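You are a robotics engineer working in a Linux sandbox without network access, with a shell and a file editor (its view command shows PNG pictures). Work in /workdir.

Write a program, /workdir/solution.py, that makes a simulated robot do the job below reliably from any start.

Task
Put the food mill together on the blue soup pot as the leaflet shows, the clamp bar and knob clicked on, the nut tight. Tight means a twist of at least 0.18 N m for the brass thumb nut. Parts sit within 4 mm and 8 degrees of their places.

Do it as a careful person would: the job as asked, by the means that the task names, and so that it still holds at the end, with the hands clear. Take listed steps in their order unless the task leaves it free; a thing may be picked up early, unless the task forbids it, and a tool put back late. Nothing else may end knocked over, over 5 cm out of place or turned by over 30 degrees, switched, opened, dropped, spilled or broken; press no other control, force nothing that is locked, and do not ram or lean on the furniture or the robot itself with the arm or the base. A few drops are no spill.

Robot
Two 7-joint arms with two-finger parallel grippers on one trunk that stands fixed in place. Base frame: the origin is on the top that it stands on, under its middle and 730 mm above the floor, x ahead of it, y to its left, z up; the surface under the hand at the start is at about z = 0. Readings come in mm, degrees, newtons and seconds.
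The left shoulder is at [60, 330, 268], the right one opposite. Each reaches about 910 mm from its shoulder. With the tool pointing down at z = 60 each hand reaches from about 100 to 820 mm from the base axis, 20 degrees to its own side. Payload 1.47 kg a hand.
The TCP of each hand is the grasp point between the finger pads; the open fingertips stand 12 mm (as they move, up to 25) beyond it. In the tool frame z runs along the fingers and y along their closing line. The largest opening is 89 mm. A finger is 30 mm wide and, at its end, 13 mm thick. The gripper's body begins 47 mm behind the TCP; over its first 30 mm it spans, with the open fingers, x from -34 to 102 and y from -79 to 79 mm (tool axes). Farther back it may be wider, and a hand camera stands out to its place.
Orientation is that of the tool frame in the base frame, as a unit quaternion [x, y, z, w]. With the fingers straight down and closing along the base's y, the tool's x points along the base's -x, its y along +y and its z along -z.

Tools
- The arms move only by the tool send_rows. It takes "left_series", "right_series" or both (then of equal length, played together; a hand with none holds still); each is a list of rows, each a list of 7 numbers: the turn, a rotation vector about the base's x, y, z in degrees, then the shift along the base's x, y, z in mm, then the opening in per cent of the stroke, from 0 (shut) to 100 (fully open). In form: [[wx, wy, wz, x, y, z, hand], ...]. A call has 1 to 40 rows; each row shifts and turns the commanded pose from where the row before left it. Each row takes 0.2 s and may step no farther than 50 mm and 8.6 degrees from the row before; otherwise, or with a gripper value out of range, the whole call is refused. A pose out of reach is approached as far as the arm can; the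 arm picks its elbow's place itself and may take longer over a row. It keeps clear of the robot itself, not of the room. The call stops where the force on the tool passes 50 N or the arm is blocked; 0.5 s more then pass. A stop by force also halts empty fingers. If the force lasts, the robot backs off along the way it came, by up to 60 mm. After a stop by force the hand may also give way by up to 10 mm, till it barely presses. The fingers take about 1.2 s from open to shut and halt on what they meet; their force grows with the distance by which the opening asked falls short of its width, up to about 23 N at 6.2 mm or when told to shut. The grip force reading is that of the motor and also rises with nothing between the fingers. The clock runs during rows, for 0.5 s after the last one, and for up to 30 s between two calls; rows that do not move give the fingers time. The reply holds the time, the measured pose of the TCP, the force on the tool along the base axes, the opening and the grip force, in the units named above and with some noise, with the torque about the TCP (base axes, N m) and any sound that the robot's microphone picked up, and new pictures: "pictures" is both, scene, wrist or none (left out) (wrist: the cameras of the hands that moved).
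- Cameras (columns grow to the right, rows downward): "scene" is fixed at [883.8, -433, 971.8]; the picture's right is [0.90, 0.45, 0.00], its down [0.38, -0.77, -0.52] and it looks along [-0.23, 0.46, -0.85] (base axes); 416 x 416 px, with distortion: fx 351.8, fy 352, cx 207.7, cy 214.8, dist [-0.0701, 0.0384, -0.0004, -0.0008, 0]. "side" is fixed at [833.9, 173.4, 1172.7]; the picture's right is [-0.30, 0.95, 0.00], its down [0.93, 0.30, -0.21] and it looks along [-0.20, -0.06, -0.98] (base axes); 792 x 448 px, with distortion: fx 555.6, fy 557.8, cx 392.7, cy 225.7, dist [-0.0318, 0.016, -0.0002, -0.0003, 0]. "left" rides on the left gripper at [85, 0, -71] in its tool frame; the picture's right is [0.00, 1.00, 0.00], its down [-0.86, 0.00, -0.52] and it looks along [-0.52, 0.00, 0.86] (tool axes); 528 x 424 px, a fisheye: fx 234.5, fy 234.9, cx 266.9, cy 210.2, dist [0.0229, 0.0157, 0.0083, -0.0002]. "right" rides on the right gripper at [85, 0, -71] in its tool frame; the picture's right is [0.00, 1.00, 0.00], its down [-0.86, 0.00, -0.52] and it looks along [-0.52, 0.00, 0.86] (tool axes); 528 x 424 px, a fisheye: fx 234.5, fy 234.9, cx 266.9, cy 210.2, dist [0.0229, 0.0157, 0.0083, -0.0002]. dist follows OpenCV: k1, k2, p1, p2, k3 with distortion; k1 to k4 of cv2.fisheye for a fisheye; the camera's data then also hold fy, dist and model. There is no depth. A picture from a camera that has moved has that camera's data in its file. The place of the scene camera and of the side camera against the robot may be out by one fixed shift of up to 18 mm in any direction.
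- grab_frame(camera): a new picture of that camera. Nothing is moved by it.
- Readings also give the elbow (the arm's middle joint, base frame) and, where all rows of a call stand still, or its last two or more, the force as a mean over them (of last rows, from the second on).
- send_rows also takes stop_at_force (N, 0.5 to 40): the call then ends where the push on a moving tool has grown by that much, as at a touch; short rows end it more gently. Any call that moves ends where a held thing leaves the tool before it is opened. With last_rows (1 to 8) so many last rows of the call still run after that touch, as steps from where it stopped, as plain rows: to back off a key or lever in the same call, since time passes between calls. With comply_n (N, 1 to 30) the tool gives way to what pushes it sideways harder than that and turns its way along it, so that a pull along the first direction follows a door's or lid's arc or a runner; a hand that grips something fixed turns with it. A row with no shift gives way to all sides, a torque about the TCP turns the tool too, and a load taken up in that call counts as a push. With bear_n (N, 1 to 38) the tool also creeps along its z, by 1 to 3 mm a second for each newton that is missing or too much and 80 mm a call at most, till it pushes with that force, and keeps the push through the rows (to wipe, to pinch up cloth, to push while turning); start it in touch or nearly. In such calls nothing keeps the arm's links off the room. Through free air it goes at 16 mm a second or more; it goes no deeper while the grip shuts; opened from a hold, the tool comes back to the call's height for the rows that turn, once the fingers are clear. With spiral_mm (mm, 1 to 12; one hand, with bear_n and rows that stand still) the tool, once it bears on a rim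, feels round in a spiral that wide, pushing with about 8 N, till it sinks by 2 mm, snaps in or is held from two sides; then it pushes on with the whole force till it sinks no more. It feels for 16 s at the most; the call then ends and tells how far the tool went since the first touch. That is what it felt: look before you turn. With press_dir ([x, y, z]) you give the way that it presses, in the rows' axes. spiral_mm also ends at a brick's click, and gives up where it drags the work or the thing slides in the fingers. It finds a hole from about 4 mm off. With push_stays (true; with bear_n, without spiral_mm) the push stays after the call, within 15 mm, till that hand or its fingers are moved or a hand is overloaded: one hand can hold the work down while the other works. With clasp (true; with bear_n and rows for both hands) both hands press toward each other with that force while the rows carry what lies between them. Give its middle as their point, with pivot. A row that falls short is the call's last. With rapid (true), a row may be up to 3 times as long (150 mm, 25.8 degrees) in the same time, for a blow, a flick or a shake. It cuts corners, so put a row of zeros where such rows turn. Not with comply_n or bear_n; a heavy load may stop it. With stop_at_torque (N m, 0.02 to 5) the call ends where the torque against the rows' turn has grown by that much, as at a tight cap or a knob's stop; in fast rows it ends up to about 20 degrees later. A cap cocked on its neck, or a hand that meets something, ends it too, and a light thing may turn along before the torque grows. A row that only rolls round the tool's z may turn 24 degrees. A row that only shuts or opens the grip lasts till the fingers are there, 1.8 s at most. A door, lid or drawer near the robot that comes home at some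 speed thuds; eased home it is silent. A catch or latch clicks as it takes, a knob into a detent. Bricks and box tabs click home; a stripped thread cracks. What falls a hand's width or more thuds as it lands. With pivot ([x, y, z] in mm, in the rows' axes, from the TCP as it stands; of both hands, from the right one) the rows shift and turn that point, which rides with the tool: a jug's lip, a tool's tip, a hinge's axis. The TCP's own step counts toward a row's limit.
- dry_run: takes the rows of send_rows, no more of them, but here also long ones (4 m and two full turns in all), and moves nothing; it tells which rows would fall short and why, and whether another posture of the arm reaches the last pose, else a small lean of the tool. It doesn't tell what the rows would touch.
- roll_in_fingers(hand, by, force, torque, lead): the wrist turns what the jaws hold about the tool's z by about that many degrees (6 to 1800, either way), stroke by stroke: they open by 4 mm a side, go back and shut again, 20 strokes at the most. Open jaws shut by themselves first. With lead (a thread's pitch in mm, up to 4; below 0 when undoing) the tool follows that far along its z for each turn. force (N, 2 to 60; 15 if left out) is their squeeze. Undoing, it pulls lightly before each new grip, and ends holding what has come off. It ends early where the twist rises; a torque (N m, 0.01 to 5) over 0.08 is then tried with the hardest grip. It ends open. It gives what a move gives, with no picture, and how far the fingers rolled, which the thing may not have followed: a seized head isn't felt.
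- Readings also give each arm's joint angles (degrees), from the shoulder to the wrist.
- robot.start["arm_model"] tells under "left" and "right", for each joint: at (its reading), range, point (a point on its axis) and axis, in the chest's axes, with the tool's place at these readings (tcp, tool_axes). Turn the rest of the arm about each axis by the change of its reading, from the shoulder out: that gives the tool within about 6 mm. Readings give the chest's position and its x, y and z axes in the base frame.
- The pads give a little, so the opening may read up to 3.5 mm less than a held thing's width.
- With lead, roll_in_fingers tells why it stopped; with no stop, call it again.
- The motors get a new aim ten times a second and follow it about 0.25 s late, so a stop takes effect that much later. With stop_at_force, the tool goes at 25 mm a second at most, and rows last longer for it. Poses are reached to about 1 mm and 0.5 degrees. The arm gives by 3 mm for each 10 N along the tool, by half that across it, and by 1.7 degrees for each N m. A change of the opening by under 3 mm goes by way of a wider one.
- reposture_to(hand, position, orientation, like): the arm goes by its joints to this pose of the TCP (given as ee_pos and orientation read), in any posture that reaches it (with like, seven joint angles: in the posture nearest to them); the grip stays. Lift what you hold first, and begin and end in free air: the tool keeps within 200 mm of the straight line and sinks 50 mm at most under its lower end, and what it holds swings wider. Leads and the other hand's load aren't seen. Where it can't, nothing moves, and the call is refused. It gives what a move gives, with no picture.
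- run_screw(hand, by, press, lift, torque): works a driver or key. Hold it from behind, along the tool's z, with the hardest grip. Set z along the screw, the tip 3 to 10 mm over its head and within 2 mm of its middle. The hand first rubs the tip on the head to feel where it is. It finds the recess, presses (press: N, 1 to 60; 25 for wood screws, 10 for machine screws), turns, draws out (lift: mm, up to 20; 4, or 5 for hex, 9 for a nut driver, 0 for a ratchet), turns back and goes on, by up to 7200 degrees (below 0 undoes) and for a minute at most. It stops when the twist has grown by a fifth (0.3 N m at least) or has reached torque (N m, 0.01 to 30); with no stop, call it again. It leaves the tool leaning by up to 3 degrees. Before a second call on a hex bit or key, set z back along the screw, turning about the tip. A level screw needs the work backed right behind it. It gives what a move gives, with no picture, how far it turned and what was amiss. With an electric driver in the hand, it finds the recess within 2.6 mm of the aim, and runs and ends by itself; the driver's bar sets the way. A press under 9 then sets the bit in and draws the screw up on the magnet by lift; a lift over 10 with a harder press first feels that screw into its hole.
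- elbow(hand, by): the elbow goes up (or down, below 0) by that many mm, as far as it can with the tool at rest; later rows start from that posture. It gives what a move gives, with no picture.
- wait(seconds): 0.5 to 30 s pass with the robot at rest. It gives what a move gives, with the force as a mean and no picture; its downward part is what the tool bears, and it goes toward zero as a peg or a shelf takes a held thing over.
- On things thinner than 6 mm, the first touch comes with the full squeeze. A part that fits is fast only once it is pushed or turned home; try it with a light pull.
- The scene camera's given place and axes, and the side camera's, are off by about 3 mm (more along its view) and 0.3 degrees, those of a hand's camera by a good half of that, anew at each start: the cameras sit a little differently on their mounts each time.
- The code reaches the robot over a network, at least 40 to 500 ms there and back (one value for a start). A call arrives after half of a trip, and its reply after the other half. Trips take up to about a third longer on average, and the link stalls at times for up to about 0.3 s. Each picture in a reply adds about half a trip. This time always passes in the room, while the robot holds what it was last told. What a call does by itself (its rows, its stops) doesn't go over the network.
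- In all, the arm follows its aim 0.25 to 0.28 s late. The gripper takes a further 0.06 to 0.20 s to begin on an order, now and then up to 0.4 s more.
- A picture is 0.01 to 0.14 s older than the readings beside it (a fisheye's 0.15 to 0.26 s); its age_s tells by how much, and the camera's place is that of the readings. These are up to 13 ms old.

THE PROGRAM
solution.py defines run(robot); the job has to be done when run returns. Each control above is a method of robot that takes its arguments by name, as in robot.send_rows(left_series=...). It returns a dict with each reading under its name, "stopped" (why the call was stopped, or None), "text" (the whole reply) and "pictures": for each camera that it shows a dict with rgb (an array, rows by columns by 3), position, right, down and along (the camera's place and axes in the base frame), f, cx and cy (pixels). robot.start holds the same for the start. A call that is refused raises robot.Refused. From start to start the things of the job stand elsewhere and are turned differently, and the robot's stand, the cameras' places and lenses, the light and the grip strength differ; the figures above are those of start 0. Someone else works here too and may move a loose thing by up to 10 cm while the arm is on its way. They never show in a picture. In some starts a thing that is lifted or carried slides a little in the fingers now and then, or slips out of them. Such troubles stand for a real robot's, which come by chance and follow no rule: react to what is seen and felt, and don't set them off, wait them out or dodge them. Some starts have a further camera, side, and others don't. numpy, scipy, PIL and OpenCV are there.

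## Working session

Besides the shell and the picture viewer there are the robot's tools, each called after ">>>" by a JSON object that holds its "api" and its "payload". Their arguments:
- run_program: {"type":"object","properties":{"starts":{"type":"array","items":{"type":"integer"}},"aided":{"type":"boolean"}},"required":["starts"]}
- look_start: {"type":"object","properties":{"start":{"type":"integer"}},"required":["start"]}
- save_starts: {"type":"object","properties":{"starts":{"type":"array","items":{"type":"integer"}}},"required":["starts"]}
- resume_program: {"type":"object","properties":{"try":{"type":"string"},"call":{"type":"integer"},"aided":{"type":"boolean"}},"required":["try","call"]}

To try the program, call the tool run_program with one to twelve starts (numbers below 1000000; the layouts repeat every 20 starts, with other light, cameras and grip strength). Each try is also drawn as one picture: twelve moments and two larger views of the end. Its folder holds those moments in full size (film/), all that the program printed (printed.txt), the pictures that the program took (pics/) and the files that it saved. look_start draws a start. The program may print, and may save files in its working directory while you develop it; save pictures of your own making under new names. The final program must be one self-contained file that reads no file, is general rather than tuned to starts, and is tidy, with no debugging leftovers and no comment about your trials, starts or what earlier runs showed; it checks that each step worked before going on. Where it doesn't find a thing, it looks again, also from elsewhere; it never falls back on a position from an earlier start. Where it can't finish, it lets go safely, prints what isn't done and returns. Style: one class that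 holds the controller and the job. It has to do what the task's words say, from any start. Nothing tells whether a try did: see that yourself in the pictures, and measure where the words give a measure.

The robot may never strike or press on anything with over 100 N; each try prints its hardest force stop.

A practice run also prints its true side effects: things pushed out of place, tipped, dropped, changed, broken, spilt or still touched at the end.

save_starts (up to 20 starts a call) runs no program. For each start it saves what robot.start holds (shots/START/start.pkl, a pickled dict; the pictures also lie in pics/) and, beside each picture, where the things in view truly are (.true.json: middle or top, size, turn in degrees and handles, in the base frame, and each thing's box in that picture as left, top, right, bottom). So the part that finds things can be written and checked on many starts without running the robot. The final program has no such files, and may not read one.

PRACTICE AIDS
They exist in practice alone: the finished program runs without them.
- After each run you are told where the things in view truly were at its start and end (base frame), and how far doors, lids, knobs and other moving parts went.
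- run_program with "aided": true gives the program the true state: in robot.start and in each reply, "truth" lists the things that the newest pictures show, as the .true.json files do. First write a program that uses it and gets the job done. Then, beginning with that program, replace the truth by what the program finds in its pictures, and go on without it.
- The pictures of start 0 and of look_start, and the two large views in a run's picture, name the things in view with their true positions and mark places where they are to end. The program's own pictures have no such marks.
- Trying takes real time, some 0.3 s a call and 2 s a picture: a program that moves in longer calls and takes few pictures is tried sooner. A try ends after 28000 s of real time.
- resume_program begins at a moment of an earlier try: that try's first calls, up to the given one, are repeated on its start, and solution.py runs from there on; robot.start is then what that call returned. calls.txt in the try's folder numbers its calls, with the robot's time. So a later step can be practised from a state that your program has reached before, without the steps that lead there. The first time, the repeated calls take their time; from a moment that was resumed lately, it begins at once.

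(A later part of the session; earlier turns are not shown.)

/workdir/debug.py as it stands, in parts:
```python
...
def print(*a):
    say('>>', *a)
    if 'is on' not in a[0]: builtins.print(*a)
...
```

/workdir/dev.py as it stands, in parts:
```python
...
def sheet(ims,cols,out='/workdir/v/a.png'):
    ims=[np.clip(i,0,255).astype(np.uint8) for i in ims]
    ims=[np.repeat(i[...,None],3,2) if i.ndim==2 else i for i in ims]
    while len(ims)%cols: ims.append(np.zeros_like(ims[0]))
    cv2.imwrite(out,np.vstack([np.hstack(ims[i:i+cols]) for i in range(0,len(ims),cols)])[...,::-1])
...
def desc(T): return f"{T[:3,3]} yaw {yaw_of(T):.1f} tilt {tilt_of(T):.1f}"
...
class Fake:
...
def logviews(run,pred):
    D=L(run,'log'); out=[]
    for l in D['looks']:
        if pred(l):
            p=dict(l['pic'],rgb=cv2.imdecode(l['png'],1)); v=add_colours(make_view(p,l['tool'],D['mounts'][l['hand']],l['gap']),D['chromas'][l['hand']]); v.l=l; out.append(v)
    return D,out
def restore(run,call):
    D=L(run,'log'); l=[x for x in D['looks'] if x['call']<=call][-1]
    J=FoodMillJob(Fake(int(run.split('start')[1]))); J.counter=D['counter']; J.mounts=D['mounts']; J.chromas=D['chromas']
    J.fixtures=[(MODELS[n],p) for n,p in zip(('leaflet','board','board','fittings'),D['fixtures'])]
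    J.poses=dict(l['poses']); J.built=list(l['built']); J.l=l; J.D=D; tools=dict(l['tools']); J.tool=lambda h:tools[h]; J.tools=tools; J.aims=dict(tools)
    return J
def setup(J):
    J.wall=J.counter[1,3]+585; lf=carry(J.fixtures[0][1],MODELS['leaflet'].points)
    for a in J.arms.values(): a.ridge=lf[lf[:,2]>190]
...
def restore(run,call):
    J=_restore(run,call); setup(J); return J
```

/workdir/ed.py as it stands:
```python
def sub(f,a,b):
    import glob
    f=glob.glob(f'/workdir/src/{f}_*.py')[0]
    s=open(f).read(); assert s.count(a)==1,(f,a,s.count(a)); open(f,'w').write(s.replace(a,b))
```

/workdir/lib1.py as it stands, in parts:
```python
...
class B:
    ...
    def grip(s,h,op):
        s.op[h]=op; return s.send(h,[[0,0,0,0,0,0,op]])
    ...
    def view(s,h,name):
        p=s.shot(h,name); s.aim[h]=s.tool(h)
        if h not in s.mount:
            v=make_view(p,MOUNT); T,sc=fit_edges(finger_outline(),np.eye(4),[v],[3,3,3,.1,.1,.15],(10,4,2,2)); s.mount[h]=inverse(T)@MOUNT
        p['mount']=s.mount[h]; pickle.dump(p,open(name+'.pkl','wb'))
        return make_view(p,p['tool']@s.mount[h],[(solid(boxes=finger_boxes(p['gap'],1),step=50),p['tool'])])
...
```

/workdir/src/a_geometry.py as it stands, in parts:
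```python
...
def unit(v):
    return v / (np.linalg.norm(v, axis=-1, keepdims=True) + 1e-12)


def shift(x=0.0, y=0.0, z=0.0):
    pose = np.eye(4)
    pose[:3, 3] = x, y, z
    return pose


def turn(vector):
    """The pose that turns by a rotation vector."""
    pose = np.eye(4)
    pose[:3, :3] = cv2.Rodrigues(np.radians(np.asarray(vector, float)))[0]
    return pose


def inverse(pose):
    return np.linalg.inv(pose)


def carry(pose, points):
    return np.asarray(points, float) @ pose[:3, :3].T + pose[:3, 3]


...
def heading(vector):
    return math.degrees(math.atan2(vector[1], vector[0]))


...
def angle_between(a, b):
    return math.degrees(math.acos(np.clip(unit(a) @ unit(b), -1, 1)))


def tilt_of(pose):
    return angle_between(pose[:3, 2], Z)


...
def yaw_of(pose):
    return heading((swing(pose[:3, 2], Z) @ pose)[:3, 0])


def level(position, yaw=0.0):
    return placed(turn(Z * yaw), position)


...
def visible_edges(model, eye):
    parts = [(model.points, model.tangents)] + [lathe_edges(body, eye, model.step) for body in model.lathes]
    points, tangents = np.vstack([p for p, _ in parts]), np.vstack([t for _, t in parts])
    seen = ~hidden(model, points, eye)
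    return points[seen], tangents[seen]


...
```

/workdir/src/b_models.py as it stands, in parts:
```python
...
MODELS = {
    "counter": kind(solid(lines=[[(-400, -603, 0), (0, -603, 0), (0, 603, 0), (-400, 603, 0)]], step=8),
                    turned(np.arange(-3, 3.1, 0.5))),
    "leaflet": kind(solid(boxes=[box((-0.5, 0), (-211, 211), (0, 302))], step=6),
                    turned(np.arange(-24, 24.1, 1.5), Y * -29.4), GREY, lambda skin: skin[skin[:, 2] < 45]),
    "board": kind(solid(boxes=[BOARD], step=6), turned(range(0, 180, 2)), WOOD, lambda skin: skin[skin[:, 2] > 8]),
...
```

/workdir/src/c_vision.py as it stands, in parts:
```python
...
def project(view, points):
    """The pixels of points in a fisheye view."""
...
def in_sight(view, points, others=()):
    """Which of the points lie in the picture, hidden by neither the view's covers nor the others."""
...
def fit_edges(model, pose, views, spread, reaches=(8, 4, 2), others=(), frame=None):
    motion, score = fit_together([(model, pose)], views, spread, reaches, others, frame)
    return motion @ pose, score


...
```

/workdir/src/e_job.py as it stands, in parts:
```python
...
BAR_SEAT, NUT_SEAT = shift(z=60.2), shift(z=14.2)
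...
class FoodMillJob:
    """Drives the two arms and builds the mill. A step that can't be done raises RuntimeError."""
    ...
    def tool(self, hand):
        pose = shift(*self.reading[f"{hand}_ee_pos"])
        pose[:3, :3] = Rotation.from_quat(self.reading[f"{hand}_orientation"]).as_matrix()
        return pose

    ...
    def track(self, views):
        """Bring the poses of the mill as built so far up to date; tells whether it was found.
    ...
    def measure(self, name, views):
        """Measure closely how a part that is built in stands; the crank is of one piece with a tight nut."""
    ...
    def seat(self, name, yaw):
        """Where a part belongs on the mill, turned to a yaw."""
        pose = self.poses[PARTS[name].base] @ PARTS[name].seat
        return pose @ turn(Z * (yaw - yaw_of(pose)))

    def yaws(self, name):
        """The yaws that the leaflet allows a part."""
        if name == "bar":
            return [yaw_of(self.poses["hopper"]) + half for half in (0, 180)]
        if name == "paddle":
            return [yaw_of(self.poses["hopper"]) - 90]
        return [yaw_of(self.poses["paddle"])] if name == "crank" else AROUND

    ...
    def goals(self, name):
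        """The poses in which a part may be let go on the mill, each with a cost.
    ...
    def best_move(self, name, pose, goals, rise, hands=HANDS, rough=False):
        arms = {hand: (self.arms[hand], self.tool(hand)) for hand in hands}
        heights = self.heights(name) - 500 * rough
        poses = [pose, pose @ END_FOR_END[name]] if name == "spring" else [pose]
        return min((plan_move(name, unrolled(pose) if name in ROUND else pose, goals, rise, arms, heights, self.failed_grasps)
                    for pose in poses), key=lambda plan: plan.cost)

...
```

```bash
cd /workdir && cat > t28.py <<'E'
from dev import *
M=MODELS['hopper']
def variants(view,expected):
    frame = level(carry(view.tool, (0, 0, 12)), heading(view.tool[:3, 1]) - 90)
    out={}
    def go(starts,spread,trust,reach=(6,4,2,2)):
        fits=[fit_edges(M,s,[view],spread,reach,frame=frame) for s in starts]
        return max(fits,key=lambda f:f[1]+trust*(f is fits[0]))
    old=[shift(z=-s)@frame@turn(Y*p)@inverse(frame)@expected for s,p in ((0,0),(5,0),(0,8),(0,-8))]
    ax=unit(np.cross(Z,carry(expected,M.middle)-frame[:3,3])); piv=shift(*frame[:3,3])
    sag=[piv@turn(ax*a)@inverse(piv)@expected for a in (3,6)]
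    out['old']=go(old,(0.8,0.4,2.5,1.5,3,3),0.04)
    out['sag']=go(old+sag,(0.8,0.4,2.5,1.5,3,3),0.04)
    out['sag2']=go(old+sag,(0.8,0.8,1.5,4,3,3),0.02)
    return out
for run in sorted(glob.glob('runs/01[789]_start*')):
    run=run[5:]
    try: D,V=logviews(run,lambda l:l['load'] and l['load']['name']=='hopper' and l['call']<60)
    except Exception as e: continue
    ex={}
    for k,v in enumerate([V[0],V[2]]):
        t=v.l['truth']['hopper']; s=f"{run} #{v.l['call']} t{t['tilt']} "
        for name in ('old','sag','sag2'):
            e=v.tool@inverse(v.l['load']['grip']) if k==0 else v.tool@ex[name]
            p,sc=variants(v,e)[name]; ex[name]=inverse(v.tool)@p
            s+=f"| {name} {sc:.2f} t{tilt_of(p):.1f} {np.round(carry(p,M.middle)-t['centre'],1)} "
        print(s)
E
OMP_NUM_THREADS=1 python3 t28.py
```

```text
017_start0 #30 t6 | old 0.41 t2.3 [-1.9 -2.8 -0.2] | sag 0.50 t5.7 [ 0.2 -0.7 -0.4] | sag2 0.50 t5.7 [ 0.2 -0.7 -0.4] 
017_start0 #36 t3 | old 0.43 t1.8 [ 2.3  0.1 -2.7] | sag 0.47 t3.8 [ 0.9  1.4 -2. ] | sag2 0.47 t3.8 [ 0.9  1.4 -1.9] 
017_start3 #36 t5 | old 0.43 t3.8 [-3.6  1.7  0.4] | sag 0.50 t4.9 [-2.8  0.6 -2. ] | sag2 0.50 t5.0 [-2.3  0.6 -1.7] 
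017_start3 #48 t3 | old 0.43 t1.4 [-3.  -0.8 -2.6] | sag 0.47 t2.8 [-2.1 -0.2 -1.4] | sag2 0.50 t2.9 [-1.4 -0.5 -1.1] 
017_start4 #35 t5 | old 0.38 t3.0 [-2.5 -2.6 -2. ] | sag 0.44 t4.8 [-1.8 -1.9 -1.4] | sag2 0.46 t4.9 [-1.1 -1.8 -1. ] 
017_start4 #43 t3 | old 0.35 t1.7 [-3.2  0.9 -0.6] | sag 0.44 t3.5 [-2.5 -0.2 -2.3] | sag2 0.44 t3.5 [-2.3 -0.6 -1.9] 
017_start8 #33 t5 | old 0.41 t2.1 [-2.2 -3.1 -1.3] | sag 0.50 t5.3 [-0.3 -1.5 -0.8] | sag2 0.50 t5.3 [-0.3 -1.4 -0.7] 
017_start8 #40 t3 | old 0.40 t1.8 [ 0.9 -1.   1.3] | sag 0.49 t3.7 [-0.3  0.2  0.6] | sag2 0.49 t3.7 [-0.1  0.1  0.6] 
018_start1 #25 t5 | old 0.38 t3.3 [-4.4 -1.6 -4.1] | sag 0.42 t4.9 [-3.8 -1.2 -2.3] | sag2 0.42 t4.9 [-3.4 -1.2 -2.2] 
018_start1 #31 t3 | old 0.43 t1.3 [-1.7  1.1  1.8] | sag 0.44 t1.4 [-1.6  0.9  2. ] | sag2 0.44 t1.5 [-1.2  0.3  2.5] 
018_start18 #24 t5 | old 0.43 t3.5 [ 0.5 -2.2 -1.2] | sag 0.48 t4.4 [ 0.3 -1.6 -2.3] | sag2 0.50 t4.6 [-0.  -1.1 -1.9] 
018_start18 #30 t2 | old 0.53 t1.6 [ 0.   2.  -1.1] | sag 0.53 t1.6 [-0.1  2.2 -1. ] | sag2 0.52 t1.7 [-0.2  2.4 -0.8] 
018_start2 #25 t5 | old 0.35 t2.2 [-1.3 -1.1 -1.2] | sag 0.46 t4.9 [-0.2 -0.5 -1.4] | sag2 0.46 t4.8 [-0.3 -0.5 -1.5] 
018_start2 #30 t4 | old 0.36 t2.0 [-1.7  0.4 -1.5] | sag 0.44 t3.9 [-0.8  0.2 -1.3] | sag2 0.44 t4.0 [-0.8  0.1 -1.3] 
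018_start5 #27 t5 | old 0.47 t3.8 [-1.6  0.2  0. ] | sag 0.47 t3.8 [-1.6  0.2  0. ] | sag2 0.47 t3.9 [-1.3  0.1  0.3] 
018_start5 #33 t1 | old 0.47 t1.2 [-1.   0.1 -1.2] | sag 0.47 t1.2 [-1.   0.1 -1.2] | sag2 0.47 t1.3 [-0.6 -0.1 -0.9] 
019_start10 #26 t5 | old 0.44 t2.9 [-2.3 -0.6 -3.7] | sag 0.49 t4.5 [-1.8  0.2 -1.7] | sag2 0.50 t4.6 [-1.5  0.2 -1.5] 
019_start10 #32 t2 | old 0.39 t0.2 [-1.4  1.7 -3.9] | sag 0.44 t1.9 [-0.4  0.9 -1.8] | sag2 0.46 t2.0 [-0.3  0.4 -1.4] 
019_start2 #24 t5 | old 0.42 t4.2 [-1.3 -1.8  1.2] | sag 0.42 t4.2 [-1.3 -1.8  1.2] | sag2 0.46 t5.1 [-0.9 -1.2 -1.2] 
019_start2 #29 t1 | old 0.42 t1.2 [-1.   0.2 -1. ] | sag 0.42 t1.2 [-1.   0.2 -1. ] | sag2 0.41 t1.4 [-0.8 -0.1 -1. ] 
019_start6 #24 t5 | old 0.41 t2.2 [-1.1 -3.7 -1.9] | sag 0.45 t5.5 [ 0.9 -1.4 -1.8] | sag2 0.46 t5.4 [ 0.8 -1.3 -1.5] 
019_start6 #30 t3 | old 0.40 t0.3 [ 2.1 -3.3 -1.9] | sag 0.50 t3.2 [ 1.7 -1.3 -0.8] | sag2 0.50 t3.2 [ 1.6 -1.2 -0.7] 
019_start7 #23 t5 | old 0.38 t2.7 [ 0.4 -2.4 -5.5] | sag 0.46 t4.7 [ 1.  -1.4 -2. ] | sag2 0.47 t4.9 [ 0.7 -1.  -1.5] 
019_start7 #29 t2 | old 0.39 t1.0 [ 1.4 -2.8 -4.3] | sag 0.52 t2.1 [ 1.2 -1.4 -1.5] | sag2 0.53 t2.2 [ 1.  -1.2 -1.2] 
```

```bash
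cd /workdir && cat > e6.py <<'E'
from ed import sub
sub('e','''        slips, spread, trust = ((0, 0), (5, 0), (0, 8), (0, -8)), (0.8, 0.4, 2.5, 1.5, 3, 3), 0.04
        if load.name == "spring":
            slips, spread, trust = slips[:2], (0.1, 0.4, 0.8, 0.5, 0.3, 3), 0.15
        starts = [shift(z=-slide) @ frame @ turn(Y * pitch) @ inverse(frame) @ expected for slide, pitch in slips]
        fits = [fit_edges(model, start, [view], spread, (6, 4, 2, 2), frame=frame) for start in starts]
''','''        slips, spread, trust = [shift(), shift(z=-5), turn(Y * 8), turn(Y * -8)], (0.8, 0.4, 2.5, 1.5, 3, 3), 0.04
        if load.name == "spring":
            slips, spread, trust = slips[:2], (0.1, 0.4, 0.8, 0.5, 0.3, 3), 0.15
        if load.name == "hopper":
            slips, spread, trust = slips + [turn(X * sag) for sag in (3, -3, 6, -6)], (0.8, 0.8, 1.5, 4, 3, 3), 0.02
        fits = [fit_edges(model, frame @ slip @ inverse(frame) @ expected, [view], spread, (6, 4, 2, 2), frame=frame)
                for slip in slips]
''')
sub('e','LEEWAY = {"bar": 5,','LEEWAY = {"hopper": 9, "bar": 5,')
E
python3 e6.py; cat > t29.py <<'E'
from dev import *
s=19
J=FoodMillJob(Fake(s)); J.counter,J.fixtures,J.poses=pickle.load(open(f'worlds/{s}.pkl','rb')); setup(J)
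for n,p in J.poses.items(): print(n,desc(p))
for m,p in J.fixtures: print(desc(p))
for run,calls in (('019_start6',(514,516)),('019_start6',(543,545)),('019_start6',(578,584)),('019_start10',(350,356)),('019_start10',(370,376)),('019_start7',(407,413)),('019_start7',(428,435)),('019_start7',(452,458))):
    J=restore(run,calls[1]); D,V=logviews(run,lambda l:calls[0]<=l['call']<=calls[1]); J.nut_tight=True; l=V[-1].l; T=l['truth']
    if l['load']:
        J.load=SimpleNamespace(**l['load'])
        for v in V: v.covers.append((MODELS['knob'],v.tool@inverse(J.load.grip)))
    J.track(V)
    J.poses["crank"] = level(J.poses["nut"][:3, 3], yaw_of(J.poses["crank"])) @ inverse(NUT_SEAT)
    r=J.measure('crank',V)
    print(run,len(V),r,*[(n,np.round(carry(J.poses[n],MODELS[n].middle)-T[n]['centre'],1)) for n in('crank','nut')],round(yaw_of(J.poses['crank']),1),T['crank']['yaw'],tilt_of(J.poses['crank']))
E
OMP_NUM_THREADS=1 python3 t29.py
```

```text
pot [506.01  31.15   0.  ] yaw 0.0 tilt 0.0
hopper [ 539.84 -338.84    9.33] yaw -132.6 tilt 0.7
disc [464.47 217.27   9.51] yaw -0.0 tilt 1.7
paddle [456.96 459.8    7.3 ] yaw 107.8 tilt 0.3
bar [585.05 324.55   8.31] yaw 95.5 tilt 2.2
knob [ 701.27 -382.87   -0.31] yaw 0.0 tilt 0.9
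nut [640.06  52.05  -2.76] yaw 0.1 tilt 10.2
crank [666.11 422.5    6.5 ] yaw -81.5 tilt 2.7
spring [663.48 127.72  -0.06] yaw 0.0 tilt 2.1
[323.46  47.68   2.55] yaw 11.3 tilt 29.4
[539.83 319.62  -0.  ] yaw 5.7 tilt 0.0
[ 528.54 -257.61   -0.  ] yaw 179.4 tilt 0.0
[540.39 319.44   0.  ] yaw 5.7 tilt 0.0
019_start6 2 True ('crank', array([-2.2, -1.7,  0.3])) ('nut', array([-2. , -1.4,  0.4])) -153.9 -155.0 0.07021877605663718
019_start6 2 True ('crank', array([-3.4, -4.4,  0.1])) ('nut', array([-3. , -4.5,  0.1])) -154.7 -155.0 0.31179099332882376
019_start6 2 True ('crank', array([-0.1,  0.2,  0.2])) ('nut', array([0.3, 0. , 0.4])) -154.9 -155.0 0.10005805607440718
019_start10 2 True ('crank', array([ 0. , -0. , -0.5])) ('nut', array([-0.5, -0.2, -0.4])) 94.7 95.0 0.020274459015103646
019_start10 2 True ('crank', array([-0.2,  0.1,  0.7])) ('nut', array([-0.1,  0. ,  0.8])) 95.8 95.0 0.10197942913481663
019_start7 2 True ('crank', array([-0.8, -1.4, -0.9])) ('nut', array([-0.4, -1.2, -0.7])) 100.3 99.0 0.06401596849678891
019_start7 2 True ('crank', array([ 0.1, -0.5, -0.1])) ('nut', array([ 0.2, -0.3,  0.1])) 99.8 99.0 0.05400041272672277
019_start7 2 True ('crank', array([ 0.4, -0.1, -0.3])) ('nut', array([ 0.5,  0. , -0.1])) 107.5 107.0 0.08273040042837426
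```

```bash
cd /workdir && cat > t30.py <<'E'
from dev import *
ims=[]
for run,calls in (('019_start6',(514,516)),('019_start6',(543,545))):
    J=restore(run,calls[1]); D,V=logviews(run,lambda l:calls[0]<=l['call']<=calls[1]); T=V[-1].l['truth']
    cr=level((669,-32,165.1),-155)
    for v in V:
        im=cv2.resize(np.clip(v.rgb,0,255).astype(np.uint8),None,fx=2.2,fy=2.2,interpolation=cv2.INTER_CUBIC)
        for m,pose in ((MODELS['crank'],cr),(MODELS['nut'],cr@NUT_SEAT),(MODELS['knob'],v.tool@inverse(v.l['load']['grip']))):
            p,_=visible_edges(m,carry(inverse(pose),v.eye)); p=carry(pose,p); px=project(v,p[in_sight(v,p)])
            for u in px[::2]: cv2.circle(im,(int((u[0]+.5)*2.2),int((u[1]+.5)*2.2)),1,(0,255,0),-1)
        ims.append(im[250:750,250:900]); print(desc(v.tool),v.eye)
sheet(ims,2)
s=19
J=FoodMillJob(Fake(s)); J.counter,J.fixtures,J.poses=pickle.load(open(f'worlds/{s}.pkl','rb')); setup(J)
for hy in (-165,180,165,15,-15,0,30):
    J.poses['hopper']=J.seat('hopper',hy); J.built=['pot','hopper']
    for n in ('disc','paddle','spring','bar','crank'): J.poses[n]=J.seat(n,J.yaws(n)[0]); J.built.append(n)
    p=J.best_move('nut',J.poses['nut'],J.goals('nut'),26); print(hy,p.cost,getattr(p,'hand',0),p.cost<99 and angle_between(p.grip[:3,2],-Z))
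E
OMP_NUM_THREADS=1 python3 t30.py
```

```text
[576.4 -81.3 233.9] yaw 89.4 tilt 88.3 [ 577.44 -146.65  148.11]
[610.6 -82.2 233.7] yaw 89.5 tilt 88.4 [ 611.77 -147.72  148.04]
[647.7 -85.5 235.8] yaw 89.5 tilt 88.1 [ 649.93 -150.58  149.83]
[611.8 -84.9 235.2] yaw 89.5 tilt 88.1 [ 614.03 -149.98  149.23]
-165 inf 0 False
180 20.252121125253797 left 20.000000000314866
165 20.25212112525372 left 20.000000000314866
15 inf 0 False
-15 inf 0 False
0 inf 0 False
30 inf 0 False
```

View /workdir/v/a.png

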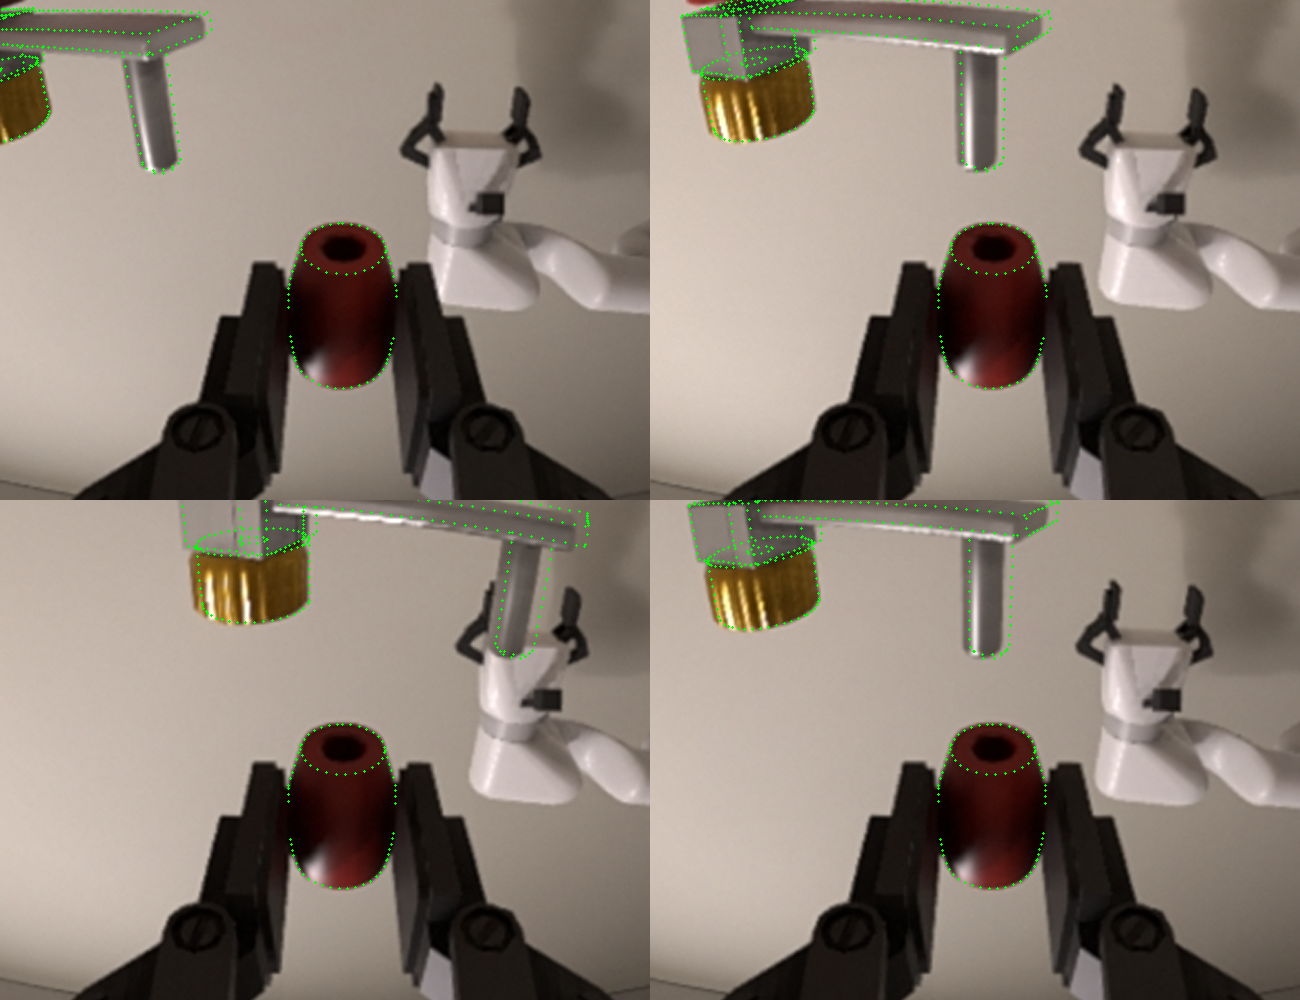

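```bash
cd /workdir && ls && wc -l src/* debug.py && cat mk.sh && cat debug.py
```

```text
cal.pkl
cal2.pkl
cal3.pkl
cam.py
debug.py
dev.py
e1.py
e2.py
e3.py
e4.py
e5.py
e6.py
ed.py
exp.py
exp1.py
exp2.py
exp3.py
exp4.py
exp5.py
exp6.py
exp7.py
lg.sh
lib0.py
lib1.py
mk.sh
old
pics
runs
sheet.py
shots
solution.py
src
start0
t1.py
t10.py
t11.py
t12.py
t13.py
t14.py
t15.py
t16.py
t17.py
t18.py
t19.py
t2.py
t20.py
t21.py
t22.py
t23.py
t24.py
t25.py
t26.py
t27.py
t28.py
t29.py
t3.py
t30.py
t4.py
t5.py
t6.py
t7.py
t8.py
t9.py
trace.txt
v
worlds
  251 src/a_geometry.py
   87 src/b_models.py
  277 src/c_vision.py
  311 src/d_planning.py
  823 src/e_job.py
   81 debug.py
 1830 total
cat src/*.py $1 > solution.py


import pickle, time, traceback, builtins
np.set_printoptions(precision=1, suppress=True, linewidth=200)
LOG = SimpleNamespace(calls=0, looks=[], truth={}, job=None, f=open('trace.txt', 'w'), wall=999, j1=999, elbows=0, notes=[], leaf=None)
def desc(T): return f"{T[:3,3]} y{yaw_of(T):.1f} t{tilt_of(T):.1f}"
def say(*a): builtins.print(f"{LOG.job.reading['time_s']:.0f}s #{LOG.calls}", *a, file=LOG.f, flush=True)
def print(*a):
    say('>>', *a)
    if 'is on' not in a[0]: builtins.print(*a)
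def versus(name, pose):
    t = LOG.truth.get(name)
    if not t or pose is None: return ''
    return f"[err {carry(pose, MODELS[name].middle) - t['centre']} y{t['yaw']:.0f} t{t['tilt']}]"
def wrapm(name, after):
    f = getattr(FoodMillJob, name)
    def g(self, *a, **k):
        LOG.job = self
        r = f(self, *a, **k); after(self, r, *a, **k); return r
    setattr(FoodMillJob, name, g)
def _note(s, r, reply):
    LOG.calls += 1
    for t in reply.get('truth') or []:
        key = {'arm': 'crank'}.get(t['name'].split()[-1], t['name'].split()[-1]); old = LOG.truth.get(key); LOG.truth[key] = t
        if old and key not in ('board', 'shaker') and not (s.load and s.load.name == key) and key not in s.built[1:] and np.abs(np.subtract(old['centre'], t['centre'])).max() > 4 and key != getattr(LOG, 'last', 0):
            say('   MOVED', key, old['centre'], t['centre'], t['tilt'])
    if s.load: LOG.last = s.load.name
    if s.counter is not None: LOG.wall = min(LOG.wall, s.counter[1, 3] + 603 - reply['left_elbow'][1])
    LOG.j1 = min(LOG.j1, reply['left_joint angles'][0])
    for l in reply['text'].split('\n'):
        if not l.startswith(("time_s", "left_", "right_", "chest")) and not l.endswith("as far as the arm can: row 1") and not l.startswith(("fingers rolled", "strokes", "stopped: the twist")) and 'allow a turn' not in l and 'so far' not in l and 'as much as was asked' not in l: say('   !', l[:230])
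wrapm('note', _note)
def _shots(s, r, hands):
    for hand, p, tool, gap in r:
        LOG.looks.append(dict(call=LOG.calls, hand=hand, png=cv2.imencode('.png', p['rgb'])[1], pic={k: v for k, v in p.items() if k != 'rgb'}, tool=tool, gap=gap,
                              poses=dict(s.poses), built=list(s.built), load=s.load and dict(vars(s.load)), truth=dict(LOG.truth), ruled=list(s.false_sightings),
                              tools={h: s.tool(h) for h in HANDS}))
wrapm('shots', _shots)
wrapm('search', lambda s, r, name, views, around=None, floor=4: say('search', name, f'{r[1]:.2f}', floor > 50 and floor or '', r[0] is not None and desc(r[0]), versus(name, r[0])) if around is not None or s.built else None)
wrapm('approach', lambda s, p, name: say('APPROACH', name, p and f"{p.hand} final={p.final} cost {p.cost:.1f} w{p.width} gap {p.gap} grip {p.grip[:3,3]} pitch {angle_between(p.grip[:3,2],-Z):.0f} goalyaw {yaw_of(p.goal):.0f} j {np.round(s.reading[p.hand+'_joint angles']).astype(int)}"))
wrapm('pick_up', lambda s, r, p: say('pick_up', r, 'gap', s.gap(p.hand)))
_mg = FoodMillJob.measure_grip
def mg(s, view):
    g = s.load.grip; r = _mg(s, view); d = inverse(s.load.grip) @ g
    say('  grip', r, 'moved(tool)', (inverse(s.load.grip) - inverse(g))[:3, 3], rotation_of(d), LOG.scores, 'gap', s.gap(s.load.hand), versus(s.load.name, s.held_pose())); return r
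FoodMillJob.measure_grip = mg
_fe, _ft = fit_edges, fit_together
def fit_together(things, *a, **k):
    r = _ft(things, *a, **k); LOG.score = r[1]; LOG.scores = getattr(LOG, 'scores', [])[-3:] + [round(r[1], 2)]; return r
_tr = FoodMillJob.track
def tr(s, views):
    p = s.poses['pot']; r = _tr(s, views)
    say('  track', r, LOG.scores[-1:], (s.poses['pot'] - p)[:3, 3], versus('pot', s.poses['pot'])); return r
FoodMillJob.track = tr
wrapm('measure', lambda s, r, name, views: say('  measure', name, r, LOG.scores[-3:] if name in ('paddle', 'crank') else LOG.scores[-1:], desc(s.poses[name]), versus(name, s.poses[name])))
_mv = FoodMillJob.move
def mv(s, hand, pose, step=20, **k):
    r = _mv(s, hand, pose, step, **k)
    if 'stop_at_force' in k and (not r or apart(s.tool(hand), pose) > 2.5):
        say('    guarded', r, 'left', (s.tool(hand) - pose)[:3, 3], 'F', s.reading[hand + '_wrist_force'], s.load and 'part ' + desc(s.held_pose()))
    return r
FoodMillJob.move = mv
wrapm('lower', lambda s, r, stations: say('lower', r, desc(s.held_pose()), 'aim', desc(stations[-1])))
wrapm('sits_right', lambda s, r, name, views: say('SITS', name, r, LOG.scores[-2:], desc(s.poses[name]), 'off', (inverse(s.seat(name, 0)) @ s.poses[name])[:3, 3], versus(name, s.poses[name])))
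wrapm('survey', lambda s, r, *a: say('survey', a))
wrapm('set_down', lambda s, r, *a: say('set down'))
wrapm('hold_crank', lambda s, p: say('HOLD', p.holder, f'{p.cost:.1f}', 'gap', s.gap(p.holder), np.round(s.joints(p.holder))))
wrapm('turn_nut', lambda s, r, hand, grasp, by: say('turn_nut', by, r, 'holder F', s.reading[s.crank_holder + '_wrist_force']))
_run = run
def run(robot):
    try:
        _run(robot)
    except Exception:
        builtins.print(traceback.format_exc()[-500:]); say(traceback.format_exc())
    j = LOG.job
    say('END', j.built, f'cpu {time.process_time():.0f} elbow-wall {LOG.wall:.0f} j1 {LOG.j1}')
    pickle.dump(dict(looks=LOG.looks, mounts=j.mounts, chromas=j.chromas, counter=j.counter, fixtures=[p for _, p in j.fixtures], poses=j.poses), open('log.pkl', 'wb'))
def _insp(s, r):
    t = LOG.truth
    say('INSPECT', r[0], f'{r[1]:.1f}', *(['true', np.subtract(t['pot']['centre'], t['disc']['centre'])[:2] if 'disc' in t else '', 'nut', np.subtract(t['pot']['centre'], t['nut']['centre'])[:2], [t[k]['yaw'] for k in ('hopper', 'paddle', 'crank')]] if t else []))
wrapm('inspect', _insp)
```

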